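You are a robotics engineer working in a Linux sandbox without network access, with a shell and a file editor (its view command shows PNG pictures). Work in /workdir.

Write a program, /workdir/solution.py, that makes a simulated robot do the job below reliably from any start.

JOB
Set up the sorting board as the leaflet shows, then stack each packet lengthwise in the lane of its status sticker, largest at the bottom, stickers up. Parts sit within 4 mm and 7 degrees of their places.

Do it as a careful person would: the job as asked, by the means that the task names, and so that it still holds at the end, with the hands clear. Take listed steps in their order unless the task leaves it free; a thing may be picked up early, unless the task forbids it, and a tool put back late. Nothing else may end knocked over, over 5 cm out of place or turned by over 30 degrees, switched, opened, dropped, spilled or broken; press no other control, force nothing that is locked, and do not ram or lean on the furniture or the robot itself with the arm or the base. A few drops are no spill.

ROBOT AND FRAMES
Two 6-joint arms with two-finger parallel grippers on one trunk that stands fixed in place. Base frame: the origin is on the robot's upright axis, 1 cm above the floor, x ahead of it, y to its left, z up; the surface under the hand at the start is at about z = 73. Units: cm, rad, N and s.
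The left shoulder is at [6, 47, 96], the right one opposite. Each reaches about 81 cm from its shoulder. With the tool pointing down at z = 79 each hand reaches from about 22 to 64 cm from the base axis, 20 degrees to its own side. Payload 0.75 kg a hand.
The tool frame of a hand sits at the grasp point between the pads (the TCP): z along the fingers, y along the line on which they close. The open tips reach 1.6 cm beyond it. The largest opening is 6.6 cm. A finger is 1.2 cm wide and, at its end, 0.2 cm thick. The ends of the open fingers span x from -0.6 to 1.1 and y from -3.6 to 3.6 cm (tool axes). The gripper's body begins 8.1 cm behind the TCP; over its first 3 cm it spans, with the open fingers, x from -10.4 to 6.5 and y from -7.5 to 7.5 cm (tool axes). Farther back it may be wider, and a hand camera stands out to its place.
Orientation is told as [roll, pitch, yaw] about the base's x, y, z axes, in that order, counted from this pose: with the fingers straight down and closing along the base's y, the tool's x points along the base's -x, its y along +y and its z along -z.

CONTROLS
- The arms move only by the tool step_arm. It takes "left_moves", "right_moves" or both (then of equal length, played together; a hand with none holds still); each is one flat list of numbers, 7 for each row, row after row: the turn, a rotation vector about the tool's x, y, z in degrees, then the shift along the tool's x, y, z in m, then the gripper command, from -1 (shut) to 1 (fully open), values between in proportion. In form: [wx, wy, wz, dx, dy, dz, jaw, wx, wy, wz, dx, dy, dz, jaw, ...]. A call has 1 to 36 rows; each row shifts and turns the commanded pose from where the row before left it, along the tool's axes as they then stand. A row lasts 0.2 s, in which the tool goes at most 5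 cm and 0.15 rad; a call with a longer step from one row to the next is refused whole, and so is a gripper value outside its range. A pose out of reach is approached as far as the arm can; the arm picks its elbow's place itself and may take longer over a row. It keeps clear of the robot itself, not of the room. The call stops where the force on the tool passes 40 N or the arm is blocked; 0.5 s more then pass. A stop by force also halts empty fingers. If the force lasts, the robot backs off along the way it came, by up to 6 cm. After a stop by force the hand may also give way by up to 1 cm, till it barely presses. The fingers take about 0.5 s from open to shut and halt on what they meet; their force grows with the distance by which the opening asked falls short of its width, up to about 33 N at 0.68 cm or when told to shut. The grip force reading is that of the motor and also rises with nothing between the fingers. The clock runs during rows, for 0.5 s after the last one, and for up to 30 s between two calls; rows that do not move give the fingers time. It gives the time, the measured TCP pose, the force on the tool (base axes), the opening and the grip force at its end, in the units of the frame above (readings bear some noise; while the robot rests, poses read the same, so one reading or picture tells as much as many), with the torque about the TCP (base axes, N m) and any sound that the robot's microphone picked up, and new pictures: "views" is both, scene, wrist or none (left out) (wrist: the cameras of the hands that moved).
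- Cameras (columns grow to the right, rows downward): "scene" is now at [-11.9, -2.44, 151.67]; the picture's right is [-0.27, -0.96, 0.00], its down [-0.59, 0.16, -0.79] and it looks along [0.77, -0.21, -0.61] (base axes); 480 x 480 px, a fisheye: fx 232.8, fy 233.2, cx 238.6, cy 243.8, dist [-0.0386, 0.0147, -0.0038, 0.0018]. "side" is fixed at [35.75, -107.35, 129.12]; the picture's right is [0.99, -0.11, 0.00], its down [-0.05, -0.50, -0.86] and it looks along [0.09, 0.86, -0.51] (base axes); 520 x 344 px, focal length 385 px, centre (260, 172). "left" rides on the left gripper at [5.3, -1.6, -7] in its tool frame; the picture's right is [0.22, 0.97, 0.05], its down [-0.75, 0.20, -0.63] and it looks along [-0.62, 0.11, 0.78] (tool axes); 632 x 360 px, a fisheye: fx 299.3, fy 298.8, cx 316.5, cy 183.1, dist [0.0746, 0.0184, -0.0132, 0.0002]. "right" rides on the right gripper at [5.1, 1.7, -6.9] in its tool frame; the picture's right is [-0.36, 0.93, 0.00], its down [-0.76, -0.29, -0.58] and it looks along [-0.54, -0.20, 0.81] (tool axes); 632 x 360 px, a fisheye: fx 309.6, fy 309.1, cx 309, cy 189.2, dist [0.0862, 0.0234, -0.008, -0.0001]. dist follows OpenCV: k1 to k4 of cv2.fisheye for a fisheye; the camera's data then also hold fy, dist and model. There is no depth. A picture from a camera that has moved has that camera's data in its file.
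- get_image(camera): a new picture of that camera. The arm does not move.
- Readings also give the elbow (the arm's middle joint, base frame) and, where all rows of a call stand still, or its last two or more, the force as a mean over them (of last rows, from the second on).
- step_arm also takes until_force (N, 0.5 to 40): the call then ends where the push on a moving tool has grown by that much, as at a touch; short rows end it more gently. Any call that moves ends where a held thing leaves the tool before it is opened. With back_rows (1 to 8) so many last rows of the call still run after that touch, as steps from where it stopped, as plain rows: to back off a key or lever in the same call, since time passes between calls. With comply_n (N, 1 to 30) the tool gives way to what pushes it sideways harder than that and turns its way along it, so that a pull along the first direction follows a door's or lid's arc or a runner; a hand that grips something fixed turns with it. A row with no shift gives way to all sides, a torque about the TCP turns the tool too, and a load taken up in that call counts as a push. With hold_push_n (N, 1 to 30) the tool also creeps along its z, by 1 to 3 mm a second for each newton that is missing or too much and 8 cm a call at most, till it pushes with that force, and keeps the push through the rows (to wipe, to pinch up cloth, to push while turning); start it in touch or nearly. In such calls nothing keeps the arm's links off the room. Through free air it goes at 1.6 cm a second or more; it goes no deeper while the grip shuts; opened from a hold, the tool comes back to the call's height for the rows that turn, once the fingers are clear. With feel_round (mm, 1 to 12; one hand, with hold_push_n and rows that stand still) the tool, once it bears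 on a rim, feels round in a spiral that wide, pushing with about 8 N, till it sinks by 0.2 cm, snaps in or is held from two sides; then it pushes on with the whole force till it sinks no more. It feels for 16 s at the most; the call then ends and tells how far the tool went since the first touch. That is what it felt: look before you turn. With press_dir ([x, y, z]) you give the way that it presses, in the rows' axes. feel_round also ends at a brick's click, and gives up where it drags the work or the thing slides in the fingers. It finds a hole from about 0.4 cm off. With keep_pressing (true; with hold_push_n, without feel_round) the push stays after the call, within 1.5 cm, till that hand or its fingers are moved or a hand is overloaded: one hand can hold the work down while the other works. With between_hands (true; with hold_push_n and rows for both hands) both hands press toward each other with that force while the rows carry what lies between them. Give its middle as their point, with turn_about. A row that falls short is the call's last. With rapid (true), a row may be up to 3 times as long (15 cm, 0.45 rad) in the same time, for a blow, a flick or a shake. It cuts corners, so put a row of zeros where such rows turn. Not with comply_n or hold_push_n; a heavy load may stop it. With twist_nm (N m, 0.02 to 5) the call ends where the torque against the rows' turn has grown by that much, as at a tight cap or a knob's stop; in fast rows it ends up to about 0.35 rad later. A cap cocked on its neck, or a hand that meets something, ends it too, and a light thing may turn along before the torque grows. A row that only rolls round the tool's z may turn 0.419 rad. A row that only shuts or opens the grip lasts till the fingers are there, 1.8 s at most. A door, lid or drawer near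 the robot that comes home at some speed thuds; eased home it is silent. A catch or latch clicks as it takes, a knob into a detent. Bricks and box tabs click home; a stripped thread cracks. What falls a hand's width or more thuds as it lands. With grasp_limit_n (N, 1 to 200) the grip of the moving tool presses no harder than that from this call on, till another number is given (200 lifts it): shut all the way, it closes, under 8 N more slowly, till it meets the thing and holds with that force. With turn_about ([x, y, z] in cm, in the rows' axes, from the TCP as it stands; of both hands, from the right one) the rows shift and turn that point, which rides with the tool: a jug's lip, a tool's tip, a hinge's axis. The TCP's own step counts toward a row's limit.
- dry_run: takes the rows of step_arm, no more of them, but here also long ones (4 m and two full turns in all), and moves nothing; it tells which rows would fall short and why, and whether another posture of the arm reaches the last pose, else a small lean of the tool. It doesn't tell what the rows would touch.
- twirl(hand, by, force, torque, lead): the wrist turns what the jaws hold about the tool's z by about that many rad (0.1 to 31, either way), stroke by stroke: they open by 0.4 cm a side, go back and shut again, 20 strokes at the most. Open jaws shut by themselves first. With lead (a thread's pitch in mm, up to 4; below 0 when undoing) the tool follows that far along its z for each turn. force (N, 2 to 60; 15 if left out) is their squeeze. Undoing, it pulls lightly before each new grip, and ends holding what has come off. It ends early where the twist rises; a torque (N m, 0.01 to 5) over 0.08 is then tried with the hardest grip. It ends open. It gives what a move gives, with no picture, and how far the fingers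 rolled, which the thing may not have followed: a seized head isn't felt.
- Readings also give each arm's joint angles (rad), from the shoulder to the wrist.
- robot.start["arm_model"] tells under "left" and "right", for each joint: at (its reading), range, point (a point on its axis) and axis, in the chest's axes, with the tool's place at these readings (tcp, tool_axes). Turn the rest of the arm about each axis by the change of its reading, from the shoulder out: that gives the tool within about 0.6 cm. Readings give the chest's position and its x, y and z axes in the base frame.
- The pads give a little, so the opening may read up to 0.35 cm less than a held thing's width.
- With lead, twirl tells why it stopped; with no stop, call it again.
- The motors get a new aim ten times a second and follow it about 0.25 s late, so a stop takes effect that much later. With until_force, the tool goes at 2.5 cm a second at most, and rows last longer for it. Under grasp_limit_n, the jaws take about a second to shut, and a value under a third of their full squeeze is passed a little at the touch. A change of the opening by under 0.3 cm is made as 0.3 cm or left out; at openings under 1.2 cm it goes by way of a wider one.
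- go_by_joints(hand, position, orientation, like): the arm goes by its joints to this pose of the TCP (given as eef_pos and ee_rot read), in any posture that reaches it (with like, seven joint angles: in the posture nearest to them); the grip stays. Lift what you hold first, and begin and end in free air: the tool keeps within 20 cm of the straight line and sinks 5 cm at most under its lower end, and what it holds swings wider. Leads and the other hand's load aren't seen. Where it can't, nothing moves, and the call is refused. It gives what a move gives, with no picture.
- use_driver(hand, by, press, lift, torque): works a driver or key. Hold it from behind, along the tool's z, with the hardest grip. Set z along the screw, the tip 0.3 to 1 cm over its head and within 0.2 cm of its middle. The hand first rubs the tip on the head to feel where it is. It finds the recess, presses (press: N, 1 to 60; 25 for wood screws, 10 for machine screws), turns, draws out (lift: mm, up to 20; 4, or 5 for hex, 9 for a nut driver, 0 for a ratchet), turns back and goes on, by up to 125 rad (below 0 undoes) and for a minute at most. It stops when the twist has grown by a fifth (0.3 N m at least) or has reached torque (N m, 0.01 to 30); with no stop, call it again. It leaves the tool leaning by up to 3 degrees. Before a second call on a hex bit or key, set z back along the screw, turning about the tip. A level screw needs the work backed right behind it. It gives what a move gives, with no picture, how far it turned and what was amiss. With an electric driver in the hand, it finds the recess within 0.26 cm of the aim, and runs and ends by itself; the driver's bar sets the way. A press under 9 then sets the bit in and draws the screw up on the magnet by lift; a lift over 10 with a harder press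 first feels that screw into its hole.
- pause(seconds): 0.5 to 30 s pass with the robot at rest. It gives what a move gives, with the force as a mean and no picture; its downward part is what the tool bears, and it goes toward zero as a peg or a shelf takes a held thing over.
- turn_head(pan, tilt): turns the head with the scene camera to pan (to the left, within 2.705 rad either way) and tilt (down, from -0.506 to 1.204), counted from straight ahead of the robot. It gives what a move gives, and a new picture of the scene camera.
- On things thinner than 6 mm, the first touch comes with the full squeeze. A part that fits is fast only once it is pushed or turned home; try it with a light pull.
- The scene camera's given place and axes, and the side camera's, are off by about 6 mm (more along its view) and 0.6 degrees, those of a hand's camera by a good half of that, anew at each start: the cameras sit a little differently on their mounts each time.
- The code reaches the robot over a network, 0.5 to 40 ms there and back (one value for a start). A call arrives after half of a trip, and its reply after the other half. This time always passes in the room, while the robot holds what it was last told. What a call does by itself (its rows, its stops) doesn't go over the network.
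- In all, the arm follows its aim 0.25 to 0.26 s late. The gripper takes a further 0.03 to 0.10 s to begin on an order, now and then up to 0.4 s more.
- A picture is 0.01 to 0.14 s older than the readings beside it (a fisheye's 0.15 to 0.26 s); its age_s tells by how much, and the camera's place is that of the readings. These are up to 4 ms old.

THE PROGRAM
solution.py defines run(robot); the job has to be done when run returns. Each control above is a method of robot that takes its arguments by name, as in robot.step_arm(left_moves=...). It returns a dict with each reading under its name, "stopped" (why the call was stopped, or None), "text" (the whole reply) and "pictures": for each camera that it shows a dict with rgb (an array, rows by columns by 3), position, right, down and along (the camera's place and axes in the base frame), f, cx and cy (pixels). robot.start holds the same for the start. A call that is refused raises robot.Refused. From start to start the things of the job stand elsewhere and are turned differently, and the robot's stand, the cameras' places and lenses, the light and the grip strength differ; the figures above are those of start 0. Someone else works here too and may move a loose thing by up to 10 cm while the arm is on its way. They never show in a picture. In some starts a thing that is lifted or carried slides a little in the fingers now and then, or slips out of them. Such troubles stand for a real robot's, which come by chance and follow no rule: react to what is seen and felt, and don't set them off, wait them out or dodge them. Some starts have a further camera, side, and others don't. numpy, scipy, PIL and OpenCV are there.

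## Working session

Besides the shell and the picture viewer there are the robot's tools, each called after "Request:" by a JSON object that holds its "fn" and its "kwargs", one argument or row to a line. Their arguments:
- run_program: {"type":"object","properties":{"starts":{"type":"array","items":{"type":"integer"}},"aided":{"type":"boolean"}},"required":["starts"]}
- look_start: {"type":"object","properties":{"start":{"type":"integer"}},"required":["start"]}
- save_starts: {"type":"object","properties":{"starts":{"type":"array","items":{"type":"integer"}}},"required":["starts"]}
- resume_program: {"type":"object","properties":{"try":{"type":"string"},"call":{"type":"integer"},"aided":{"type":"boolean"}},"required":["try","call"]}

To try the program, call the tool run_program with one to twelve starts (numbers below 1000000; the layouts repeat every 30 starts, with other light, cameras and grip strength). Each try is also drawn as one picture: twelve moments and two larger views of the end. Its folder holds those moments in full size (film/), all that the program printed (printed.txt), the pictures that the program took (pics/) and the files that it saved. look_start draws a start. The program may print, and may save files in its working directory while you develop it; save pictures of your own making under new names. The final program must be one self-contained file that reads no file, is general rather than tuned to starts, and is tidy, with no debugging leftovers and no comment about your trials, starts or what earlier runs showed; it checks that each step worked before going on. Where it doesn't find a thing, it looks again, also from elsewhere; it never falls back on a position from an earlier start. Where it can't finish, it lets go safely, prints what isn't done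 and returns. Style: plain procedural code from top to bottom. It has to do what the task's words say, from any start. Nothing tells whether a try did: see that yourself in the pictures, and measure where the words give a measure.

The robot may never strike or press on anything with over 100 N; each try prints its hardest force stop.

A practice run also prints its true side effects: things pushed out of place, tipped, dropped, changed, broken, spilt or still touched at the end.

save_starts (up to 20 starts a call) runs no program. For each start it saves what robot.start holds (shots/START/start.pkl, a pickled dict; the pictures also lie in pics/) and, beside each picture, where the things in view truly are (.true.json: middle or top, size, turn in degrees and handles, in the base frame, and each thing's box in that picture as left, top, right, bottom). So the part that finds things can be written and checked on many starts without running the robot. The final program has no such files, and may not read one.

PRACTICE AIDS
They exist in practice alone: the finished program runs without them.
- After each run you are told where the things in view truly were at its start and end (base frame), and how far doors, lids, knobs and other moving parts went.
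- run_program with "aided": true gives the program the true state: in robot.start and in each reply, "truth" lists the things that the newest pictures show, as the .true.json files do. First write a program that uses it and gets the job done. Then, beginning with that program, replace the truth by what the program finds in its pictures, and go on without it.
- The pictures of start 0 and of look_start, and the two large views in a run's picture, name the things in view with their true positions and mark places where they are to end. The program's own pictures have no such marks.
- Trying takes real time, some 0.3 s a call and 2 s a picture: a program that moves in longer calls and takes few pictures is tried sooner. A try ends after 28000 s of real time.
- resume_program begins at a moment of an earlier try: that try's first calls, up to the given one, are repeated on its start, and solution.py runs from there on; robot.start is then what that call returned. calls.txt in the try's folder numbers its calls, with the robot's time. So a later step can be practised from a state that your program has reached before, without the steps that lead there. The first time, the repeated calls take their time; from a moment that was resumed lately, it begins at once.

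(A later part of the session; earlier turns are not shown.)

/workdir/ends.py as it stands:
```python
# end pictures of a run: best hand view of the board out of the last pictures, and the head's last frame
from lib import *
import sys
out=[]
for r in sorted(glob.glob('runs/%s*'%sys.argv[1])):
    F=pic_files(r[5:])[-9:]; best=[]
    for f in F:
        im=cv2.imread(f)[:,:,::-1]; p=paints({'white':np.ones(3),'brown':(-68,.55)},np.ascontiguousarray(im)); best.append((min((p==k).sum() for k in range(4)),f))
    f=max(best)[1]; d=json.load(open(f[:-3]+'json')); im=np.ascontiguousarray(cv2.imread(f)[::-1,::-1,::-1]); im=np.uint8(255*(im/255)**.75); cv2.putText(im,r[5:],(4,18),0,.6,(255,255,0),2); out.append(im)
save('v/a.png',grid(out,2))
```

```bash
cd /workdir && cat >> truth.txt <<'E'
045_start91 55.1 -1.9 54.3 -21.1 55.6 7.8 54.6 -11.4 46.2 12.9 45.9 3.4 45.5 -6.2 45.1 -15.8 55.1 -6.6 54.7 -16.3 55.1 3.0 55.9 12.5 55.9 12.7 54.7 -16.4 55.0 -6.4 55.3 2.9
045_start92 51.2 -26.3 51.1 -45.8 51.3 -16.5 51.1 -36.0 41.6 -11.6 41.6 -21.4 41.6 -31.1 41.5 -40.9 51.3 -31.2 51.1 -40.8 51.2 -21.3 51.4 -11.6 51.1 -11.6 51.0 -40.9 51.3 -31.1 51.3 -21.4
045_start94 54.6 -5.1 53.6 -15.4 55.6 5.3 52.5 -25.7 46.0 11.4 44.9 1.2 43.9 -9.3 42.9 -19.5 54.1 -10.3 53.1 -20.6 54.9 0.1 56.1 10.5 56.2 10.4 53.1 -20.5 54.1 -10.2 55.1 0.2
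045_start95 51.7 5.0 51.6 -15.6 51.6 15.3 51.7 -5.3 41.2 20.4 41.3 10.1 41.4 -0.3 41.5 -10.6 51.6 -0.2 51.8 -10.5 51.4 10.1 51.4 20.6 51.4 20.6 51.8 -10.5 51.8 0.1 51.4 10.3
045_start96 52.4 -15.9 53.0 -36.4 52.2 -5.5 52.8 -26.1 41.6 -0.7 42.1 -11.0 42.4 -21.4 42.8 -31.5 52.4 -21.0 52.7 -31.2 52.0 -10.7 51.8 -0.5 51.8 -0.4 52.9 -31.2 52.7 -20.8 52.1 -10.6
045_start97 54.3 -21.1 54.2 -41.9 54.4 -10.7 54.3 -31.6 44.0 -5.5 43.9 -15.8 44.0 -26.2 43.9 -36.7 54.4 -26.4 54.2 -36.8 54.4 -15.9 54.3 -5.5 54.3 -5.4 54.1 -36.8 54.2 -26.3 54.2 -15.9
E
python3 m76.py 045; cat runs/045_*/printed.txt; python3 ends.py 045; python3 -c "
import cv2; im=cv2.imread('v/a.png'); cv2.imwrite('v/a.png',cv2.resize(im,None,fx=.75,fy=.75,interpolation=3))"
```

```text
045_start91 k 0.961 1.5,0.5 1.5,-0.5 -2.4,0.3 1.6,-0.6 1.6,1.4 1.5,-1.5 0.4,2.4 -0.4,-0.7 div [ 0.6 -0.4 -1.5 -0.5] max 2.5
045_start92 k 0.976 1.1,-0.5 -0.6,1.1 -0.2,1.0 1.5,0.4 -1.5,0.4 -1.6,0.1 1.1,0.5 0.8,-0.0 div [ 0.6 -0.  -0.7 -0.4] max 1.6
045_start94 k 1.038 0.1,-0.7 0.4,-0.4 -2.3,-0.2 -0.7,0.7 0.4,-0.2 0.3,0.6 0.0,0.3 -0.4,1.0 div [-0.5 -0.1  0.2 -0.5] max 2.3
045_start95 k 1.032 0.1,-0.4 1.2,-0.3 -0.9,-0.6 0.0,1.2 0.0,1.2 1.2,-0.3 2.1,2.5 -0.9,1.4 div [ 1.5  1.6  0.6 -1.3] max 3.3
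045_start96 k 1.030 -1.7,-0.3 -2.3,0.6 -2.1,-0.2 -0.5,-1.2 -0.4,-0.2 -0.3,0.5 1.4,1.6 -1.0,0.8 div [ 1.8  0.1  0.5 -1.1] max 2.4
045_start97 k 1.041 1.8,-0.9 0.1,-0.7 1.4,-0.0 0.1,-0.1 0.1,0.9 -0.9,-0.7 -0.2,0.1 -0.6,-0.0 div [1.3 0.6 0.9 0.3] max 2.0
```

View /workdir/v/a.png

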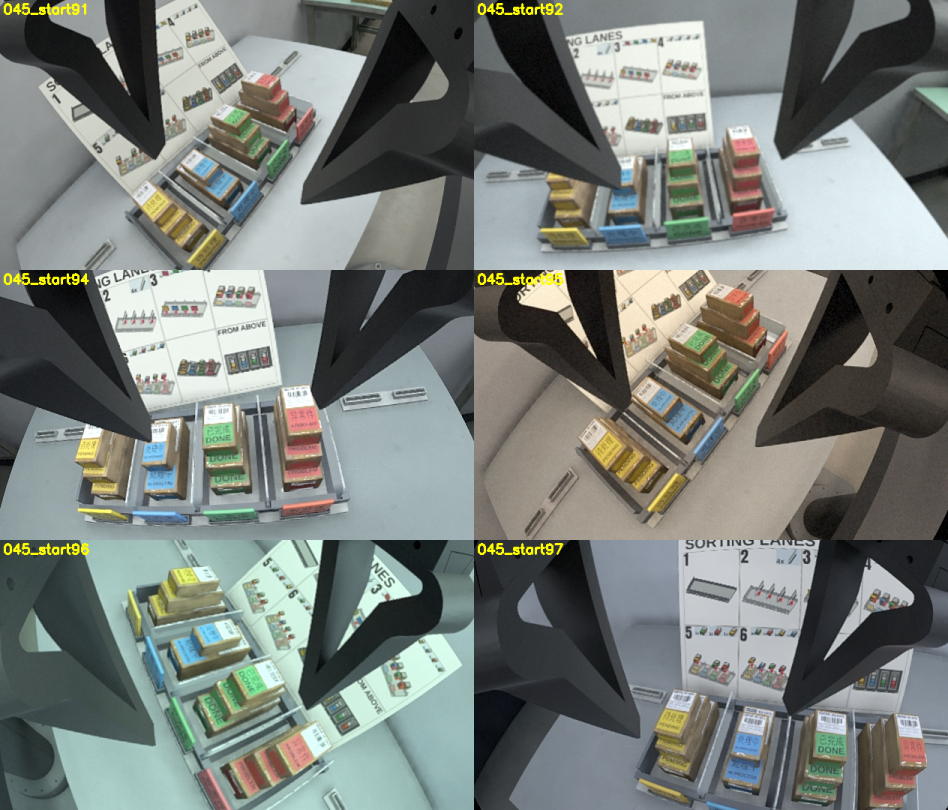

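Request:
{"fn": "run_program", "kwargs": {
  "starts": [99,100,101,102,103,104]
}}

```text
start 99: the program ran to its end; ended at 1763 s after 804 calls; force stops 0; side effects: none; picture: runs/046_start99/film.png
truly, at the start (base frame, cm): short lane divider middle [30.0, 9.7, 76.8], turned 3.0 degrees; short lane divider middle [34.0, -10.9, 76.8], turned 5.0 degrees; short lane divider middle [37.0, 10.2, 76.8], turned 0.0 degrees; short lane divider middle [40.7, -9.9, 76.8], turned 20.0 degrees; yellow lane sign middle [61.6, 31.2, 77.7], turned -87.0 degrees; blue lane sign middle [62.1, 41.9, 77.7], turned 90.0 degrees; green lane sign middle [65.8, -39.7, 77.7], turned 93.0 degrees; red lane sign middle [66.2, -28.8, 77.7], turned -85.0 degrees; large done packet middle [33.3, 44.7, 76.4], turned -88.0 degrees; large problem packet middle [38.4, 24.8, 76.7], turned -83.0 degrees; large in process packet middle [40.6, -35.9, 76.6], turned 90.0 degrees; large pending packet middle [38.8, -46.1, 76.3], turned -85.0 degrees; medium pending packet middle [56.4, -38.6, 75.9], turned 41.0 degrees; medium problem packet middle [36.9, 34.2, 76.2], turned 72.0 degrees; medium done packet middle [38.4, -26.9, 76.0], turned -66.0 degrees; small in process packet middle [53.0, -26.4, 75.7], turned 86.0 degrees
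truly, at the end (base frame, cm): short lane divider middle [54.8, 0.5, 77.6], turned -87.0 degrees; short lane divider middle [55.9, -20.2, 77.6], turned -86.0 degrees; short lane divider middle [54.2, 10.9, 77.6], turned 93.0 degrees; short lane divider middle [55.2, -9.9, 77.6], turned -86.0 degrees; yellow lane sign middle [43.6, 15.4, 78.0], turned -86.0 degrees; blue lane sign middle [44.2, 5.1, 78.0], turned 94.0 degrees; green lane sign middle [44.8, -5.2, 78.0], turned 93.0 degrees; red lane sign middle [45.4, -15.6, 78.0], turned -87.0 degrees; large done packet middle [54.9, -4.6, 77.3], turned -87.0 degrees; large problem packet middle [55.8, -14.9, 77.5], turned -86.0 degrees; large in process packet middle [54.4, 5.6, 77.4], turned -87.0 degrees; large pending packet middle [53.9, 16.0, 77.2], turned -86.0 degrees; medium pending packet middle [53.9, 16.0, 81.1], turned -86.0 degrees; medium problem packet middle [55.7, -15.1, 82.0], turned -87.0 degrees; medium done packet middle [55.1, -4.5, 81.4], turned -86.0 degrees; small in process packet middle [54.4, 5.7, 81.3], turned -87.0 degrees

start 100: the program ran to its end; ended at 1755 s after 796 calls; force stops 0; side effects: none; picture: runs/046_start100/film.png
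truly, at the start (base frame, cm): short lane divider middle [34.8, 11.5, 76.6], turned -22.0 degrees; short lane divider middle [30.0, -9.9, 76.6], turned 178.0 degrees; short lane divider middle [42.4, 9.2, 76.6], turned 12.0 degrees; short lane divider middle [40.5, -13.0, 76.6], turned -7.0 degrees; yellow lane sign middle [58.8, -45.9, 77.5], turned -96.0 degrees; blue lane sign middle [58.7, -36.2, 77.5], turned 82.0 degrees; green lane sign middle [67.8, 34.6, 77.5], turned -96.0 degrees; red lane sign middle [66.7, 24.7, 77.5], turned 84.0 degrees; large done packet middle [43.5, 42.5, 76.4], turned -86.0 degrees; large problem packet middle [55.5, 34.3, 76.5], turned 72.0 degrees; large in process packet middle [34.3, -29.6, 76.5], turned 77.0 degrees; large pending packet middle [34.3, -48.1, 76.3], turned -86.0 degrees; medium pending packet middle [40.6, 34.1, 75.9], turned 88.0 degrees; medium problem packet middle [43.0, 22.9, 76.2], turned -116.0 degrees; medium done packet middle [30.7, -39.1, 76.0], turned -92.0 degrees; small in process packet middle [59.0, 41.0, 75.7], turned -97.0 degrees
truly, at the end (base frame, cm): short lane divider middle [55.8, 5.0, 77.4], turned 83.0 degrees; short lane divider middle [53.6, -14.3, 77.4], turned 84.0 degrees; short lane divider middle [54.7, -4.6, 77.4], turned -97.0 degrees; short lane divider middle [52.5, -24.0, 77.4], turned -97.0 degrees; yellow lane sign middle [46.7, 11.0, 77.8], turned -97.0 degrees; blue lane sign middle [45.6, 1.3, 77.8], turned 83.0 degrees; green lane sign middle [44.5, -8.5, 77.8], turned -96.0 degrees; red lane sign middle [43.4, -18.1, 77.8], turned 83.0 degrees; large done packet middle [53.9, -9.3, 77.1], turned -96.0 degrees; large problem packet middle [52.9, -19.1,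 77.3], turned -97.0 degrees; large in process packet middle [55.1, 0.3, 77.2], turned -97.0 degrees; large pending packet middle [56.3, 9.9, 77.0], turned -96.0 degrees; medium pending packet middle [56.5, 9.8, 80.7], turned -96.0 degrees; medium problem packet middle [53.0, -19.2, 81.6], turned -97.0 degrees; medium done packet middle [54.2, -9.4, 81.0], turned -96.0 degrees; small in process packet middle [54.9, 0.2, 80.9], turned -96.0 degrees

start 101: the program ran to its end; ended at 1774 s after 809 calls; force stops 0; side effects: none; picture: runs/046_start101/film.png
truly, at the start (base frame, cm): short lane divider middle [33.6, 5.9, 76.4], turned 3.0 degrees; short lane divider middle [37.2, -18.7, 76.4], turned -174.0 degrees; short lane divider middle [40.3, 2.1, 76.4], turned 22.0 degrees; short lane divider middle [41.7, -14.8, 76.4], turned 17.0 degrees; yellow lane sign middle [67.2, -45.9, 77.4], turned 92.0 degrees; blue lane sign middle [66.9, -35.3, 77.4], turned 92.0 degrees; green lane sign middle [64.8, 25.1, 77.4], turned 92.0 degrees; red lane sign middle [65.6, 36.2, 77.4], turned 95.0 degrees; large done packet middle [38.5, 40.5, 76.1], turned -65.0 degrees; large problem packet middle [42.1, 18.3, 76.3], turned -64.0 degrees; large in process packet middle [37.4, -32.8, 76.2], turned 101.0 degrees; large pending packet middle [40.7, -52.0, 76.0], turned -90.0 degrees; medium pending packet middle [39.7, 28.3, 75.6], turned 78.0 degrees; medium problem packet middle [49.4, 33.0, 75.9], turned -161.0 degrees; medium done packet middle [40.5, -43.9, 75.7], turned -80.0 degrees; small in process packet middle [60.2, 42.0, 75.4], turned -49.0 degrees
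truly, at the end (base frame, cm): short lane divider middle [56.8, 5.0, 77.3], turned 92.0 degrees; short lane divider middle [57.7, -26.2, 77.3], turned 92.0 degrees; short lane divider middle [57.2, -5.4, 77.3], turned -88.0 degrees; short lane divider middle [57.4, -15.8, 77.3], turned -88.0 degrees; yellow lane sign middle [46.5, 9.8, 77.7], turned -88.0 degrees; blue lane sign middle [46.8, -0.6, 77.7], turned 93.0 degrees; green lane sign middle [47.2, -10.9, 77.7], turned 92.0 degrees; red lane sign middle [47.5, -21.2, 77.7], turned 92.0 degrees; large done packet middle [57.2, -10.7, 76.9], turned -88.0 degrees; large problem packet middle [57.8, -21.0, 77.2], turned -88.0 degrees; large in process packet middle [56.9, -0.2, 77.0], turned -87.0 degrees; large pending packet middle [56.7, 10.0, 76.8], turned -88.0 degrees; medium pending packet middle [56.7, 10.1, 80.8], turned -88.0 degrees; medium problem packet middle [57.8, -21.0, 81.7], turned -88.0 degrees; medium done packet middle [57.3, -10.7, 81.1], turned -88.0 degrees; small in process packet middle [56.8, -0.2, 81.0], turned -88.0 degrees

start 102: the program ran to its end; ended at 1863 s after 888 calls; force stops 0; side effects: none; picture: runs/046_start102/film.png
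truly, at the start (base frame, cm): short lane divider middle [30.2, -11.3, 76.3], turned -14.0 degrees; short lane divider middle [30.9, -31.9, 76.3], turned -169.0 degrees; short lane divider middle [40.1, 8.5, 76.3], turned -67.0 degrees; short lane divider middle [35.6, -29.8, 76.3], turned 5.0 degrees; yellow lane sign middle [63.2, -46.7, 77.2], turned 93.0 degrees; blue lane sign middle [61.3, -56.0, 77.2], turned -88.0 degrees; green lane sign middle [58.7, 23.2, 77.2], turned -87.0 degrees; red lane sign middle [60.1, 13.2, 77.2], turned 92.0 degrees; large done packet middle [36.3, 26.1, 76.0], turned -95.0 degrees; large problem packet middle [37.3, -10.7, 76.2], turned -5.0 degrees; large in process packet middle [34.3, -46.9, 76.1], turned 86.0 degrees; large pending packet middle [39.3, -64.1, 75.9], turned -90.0 degrees; medium pending packet middle [53.3, -43.8, 75.5], turned -82.0 degrees; medium problem packet middle [35.0, 15.6, 75.8], turned -74.0 degrees; medium done packet middle [44.3, -55.2, 75.6], turned -88.0 degrees; small in process packet middle [51.4, 29.2, 75.3], turned 148.0 degrees
truly, at the end (base frame, cm): short lane divider middle [52.4, -17.5, 77.1], turned -88.0 degrees; short lane divider middle [53.1, -37.6, 77.1], turned 92.0 degrees; short lane divider middle [52.1, -7.4, 77.1], turned -88.0 degrees; short lane divider middle [52.8, -27.5, 77.1], turned -88.0 degrees; yellow lane sign middle [42.0, -2.7, 77.5], turned -88.0 degrees; blue lane sign middle [42.3, -12.7, 77.5], turned 92.0 degrees; green lane sign middle [42.7, -22.8, 77.5], turned -88.0 degrees; red lane sign middle [42.9, -32.8, 77.5], turned 92.0 degrees; large done packet middle [52.4, -22.5, 76.8], turned -88.0 degrees; large problem packet middle [52.7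, -32.5, 77.0], turned -88.0 degrees; large in process packet middle [52.4, -12.4, 76.9], turned -88.0 degrees; large pending packet middle [52.0, -2.4, 76.7], turned -89.0 degrees; medium pending packet middle [51.8, -2.4, 80.6], turned -88.0 degrees; medium problem packet middle [52.7, -32.5, 81.5], turned -88.0 degrees; medium done packet middle [52.4, -22.6, 80.9], turned -89.0 degrees; small in process packet middle [52.3, -12.4, 80.8], turned -88.0 degrees

start 103: the program ran to its end; ended at 1747 s after 783 calls; force stops 0; side effects: none; picture: runs/046_start103/film.png
truly, at the start (base frame, cm): short lane divider middle [36.1, 0.3, 76.9], turned 1.0 degrees; short lane divider middle [33.1, -20.3, 76.9], turned -4.0 degrees; short lane divider middle [41.8, -5.2, 76.9], turned -10.0 degrees; short lane divider middle [40.9, -25.6, 76.9], turned 152.0 degrees; yellow lane sign middle [61.7, -49.5, 77.8], turned -97.0 degrees; blue lane sign middle [59.6, -58.0, 77.8], turned -96.0 degrees; green lane sign middle [68.9, 11.5, 77.8], turned 83.0 degrees; red lane sign middle [69.1, 21.5, 77.8], turned 84.0 degrees; large done packet middle [44.7, 26.2, 76.7], turned -98.0 degrees; large problem packet middle [41.5, 12.5, 76.8], turned -96.0 degrees; large in process packet middle [36.4, -42.3, 76.7], turned 68.0 degrees; large pending packet middle [33.6, -59.7, 76.6], turned -106.0 degrees; medium pending packet middle [43.0, 19.5, 76.2], turned 82.0 degrees; medium problem packet middle [61.2, 17.3, 76.5], turned -95.0 degrees; medium done packet middle [32.6, -51.2, 76.3], turned -116.0 degrees; small in process packet middle [61.6, 27.4, 76.0], turned 142.0 degrees
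truly, at the end (base frame, cm): short lane divider middle [57.7, -8.6, 77.7], turned -97.0 degrees; short lane divider middle [55.6, -27.3, 77.7], turned -97.0 degrees; short lane divider middle [56.7, -18.0, 77.7], turned -97.0 degrees; short lane divider middle [54.5, -36.6, 77.7], turned 83.0 degrees; yellow lane sign middle [49.0, -2.8, 78.1], turned -97.0 degrees; blue lane sign middle [47.9, -12.1, 78.1], turned 83.0 degrees; green lane sign middle [46.9, -21.5, 78.1], turned 83.0 degrees; red lane sign middle [45.8, -30.8, 78.1], turned 83.0 degrees; large done packet middle [56.2, -22.6, 77.4], turned -97.0 degrees; large problem packet middle [55.0, -31.9, 77.6], turned -97.0 degrees; large in process packet middle [57.3, -13.2, 77.5], turned -97.0 degrees; large pending packet middle [58.1, -3.8, 77.3], turned -97.0 degrees; medium pending packet middle [58.3, -4.0, 80.9], turned -97.0 degrees; medium problem packet middle [55.0, -32.1, 81.7], turned -97.0 degrees; medium done packet middle [56.1, -22.5, 81.2], turned -96.0 degrees; small in process packet middle [57.3, -13.2, 81.1], turned -97.0 degrees

start 104: the program ran to its end; ended at 1786 s after 811 calls; force stops 0; side effects: none; picture: runs/046_start104/film.png
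truly, at the start (base frame, cm): short lane divider middle [33.9, 5.7, 75.8], turned -4.0 degrees; short lane divider middle [34.5, -15.2, 75.8], turned 14.0 degrees; short lane divider middle [41.9, 2.0, 75.8], turned -167.0 degrees; short lane divider middle [42.2, -15.1, 75.8], turned 14.0 degrees; yellow lane sign middle [63.6, 29.7, 76.6], turned -88.0 degrees; blue lane sign middle [67.0, -41.4, 76.6], turned -88.0 degrees; green lane sign middle [64.2, 39.3, 76.6], turned -88.0 degrees; red lane sign middle [65.6, -30.9, 76.6], turned -85.0 degrees; large done packet middle [39.3, 44.1, 75.5], turned -101.0 degrees; large problem packet middle [42.4, -38.0, 75.7], turned -97.0 degrees; large in process packet middle [39.8, -29.0, 75.6], turned 86.0 degrees; large pending packet middle [37.6, 22.3, 75.4], turned 86.0 degrees; medium pending packet middle [36.2, 32.6, 75.0], turned 93.0 degrees; medium problem packet middle [40.4, -48.6, 75.3], turned 89.0 degrees; medium done packet middle [49.6, 34.6, 75.1], turned -85.0 degrees; small in process packet middle [55.9, 25.0, 74.8], turned 41.0 degrees
truly, at the end (base frame, cm): short lane divider middle [56.7, 8.2, 76.5], turned 92.0 degrees; short lane divider middle [57.5, -20.4, 76.5], turned -88.0 degrees; short lane divider middle [56.9, -1.3, 76.5], turned 92.0 degrees; short lane divider middle [57.3, -10.8, 76.5], turned -88.0 degrees; yellow lane sign middle [47.0, 12.6, 76.9], turned -88.0 degrees; blue lane sign middle [47.3, 3.1, 76.9], turned -89.0 degrees; green lane sign middle [47.7, -6.3, 76.9], turned -88.0 degrees; red lane sign middle [47.9, -15.9, 76.9], turned -88.0 degrees; large done packet middle [57.0, -6.0, 76.3], turned -88.0 degrees; large problem packet middle [57.5, -15.5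, 76.5], turned -88.0 degrees; large in process packet middle [56.7, 3.5, 76.4], turned -88.0 degrees; large pending packet middle [56.4, 13.0, 76.2], turned -88.0 degrees; medium pending packet middle [56.3, 13.0, 79.8], turned -88.0 degrees; medium problem packet middle [57.3, -15.6, 80.6], turned -88.0 degrees; medium done packet middle [57.0, -6.1, 80.1], turned -88.0 degrees; small in process packet middle [56.8, 3.3, 80.0], turned -88.0 degrees
```

```bash
cd /workdir && cmp solution.py bak/final_b.py && echo same && grep -c 046_ truth.txt; python3 ends.py 046; ls v | head
```

```text
same
0
a.png
b.png
c.png
```

```bash
cd /workdir && cat >> truth.txt <<'E'
046_start99 54.8 0.5 55.9 -20.2 54.2 10.9 55.2 -9.9 43.6 15.4 44.2 5.1 44.8 -5.2 45.4 -15.6 54.9 -4.6 55.8 -14.9 54.4 5.6 53.9 16.0 53.9 16.0 55.7 -15.1 55.1 -4.5 54.4 5.7
046_start100 55.8 5.0 53.6 -14.3 54.7 -4.6 52.5 -24.0 46.7 11.0 45.6 1.3 44.5 -8.5 43.4 -18.1 53.9 -9.3 52.9 -19.1 55.1 0.3 56.3 9.9 56.5 9.8 53.0 -19.2 54.2 -9.4 54.9 0.2
046_start101 56.8 5.0 57.7 -26.2 57.2 -5.4 57.4 -15.8 46.5 9.8 46.8 -0.6 47.2 -10.9 47.5 -21.2 57.2 -10.7 57.8 -21.0 56.9 -0.2 56.7 10.0 56.7 10.1 57.8 -21.0 57.3 -10.7 56.8 -0.2
046_start102 52.4 -17.5 53.1 -37.6 52.1 -7.4 52.8 -27.5 42.0 -2.7 42.3 -12.7 42.7 -22.8 42.9 -32.8 52.4 -22.5 52.7 -32.5 52.4 -12.4 52.0 -2.4 51.8 -2.4 52.7 -32.5 52.4 -22.6 52.3 -12.4
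046_start103 57.7 -8.6 55.6 -27.3 56.7 -18.0 54.5 -36.6 49.0 -2.8 47.9 -12.1 46.9 -21.5 45.8 -30.8 56.2 -22.6 55.0 -31.9 57.3 -13.2 58.1 -3.8 58.3 -4.0 55.0 -32.1 56.1 -22.5 57.3 -13.2
046_start104 56.7 8.2 57.5 -20.4 56.9 -1.3 57.3 -10.8 47.0 12.6 47.3 3.1 47.7 -6.3 47.9 -15.9 57.0 -6.0 57.5 -15.5 56.7 3.5 56.4 13.0 56.3 13.0 57.3 -15.6 57.0 -6.1 56.8 3.3
E
python3 m76.py 046
```

```text
046_start99 k 1.037 -1.1,0.8 2.0,1.2 -0.3,-0.8 0.6,-0.4 0.6,-0.4 0.9,-0.8 0.9,1.7 -0.2,0.2 div [ 0.7  0.8 -1.2 -0.1] max 2.3
046_start100 k 0.975 -2.0,1.5 -1.0,0.5 -0.8,0.8 0.5,0.1 2.6,-0.7 0.1,-0.4 1.1,0.9 -2.6,-0.4 div [1.  0.7 0.6 0.5] max 2.7
046_start101 k 1.037 -1.8,-1.0 0.9,-0.4 -1.5,0.3 -0.3,-1.4 -0.3,-0.4 0.9,-0.4 -0.8,-1.0 -2.5,0.3 div [-0.9 -0.2 -1.4 -1.7] max 2.6
046_start102 k 1.006 -1.6,-0.0 -1.7,0.5 1.5,0.3 0.5,-0.3 -1.5,-0.2 -1.7,0.5 -1.7,-1.0 0.5,0.3 div [-0.  -0.1  0.9  0.8] max 1.9
046_start103 k 0.940 1.2,0.1 0.1,0.3 1.3,0.7 -1.6,0.9 0.6,-0.8 0.3,-1.6 0.1,0.9 1.3,0.7 div [-0.1  0.9  0.7  0.5] max 1.9
046_start104 k 0.952 -0.3,0.8 1.6,0.9 -0.2,0.6 -0.1,0.4 -1.1,0.4 -0.5,-0.0 -0.4,-0.2 0.7,-1.4 div [ 1.3  0.2  1.1 -0. ] max 1.8
```

View /workdir/v/a.png

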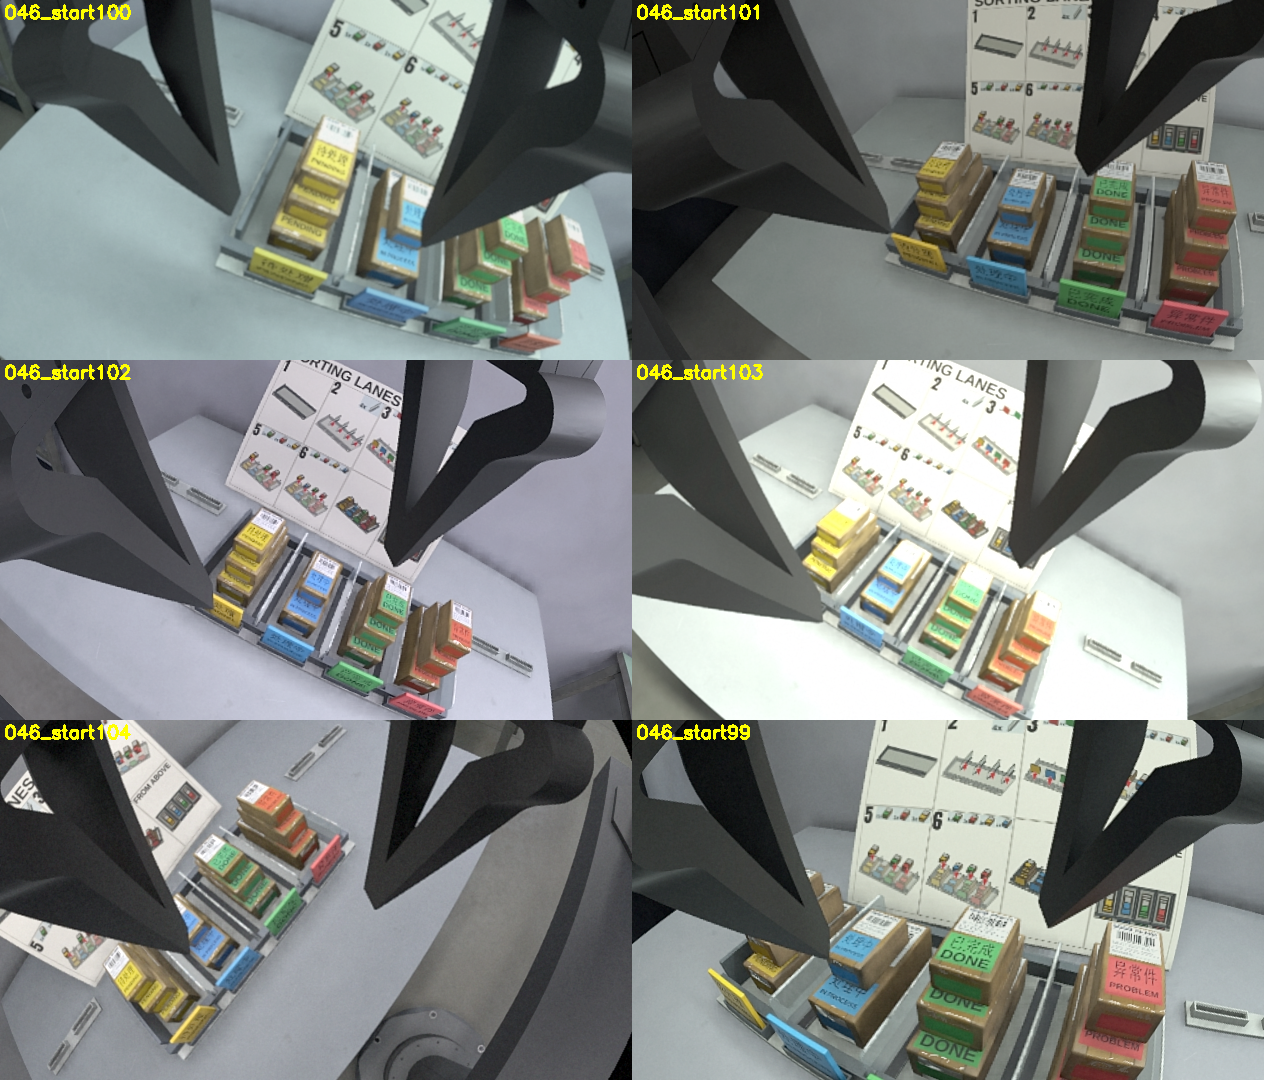

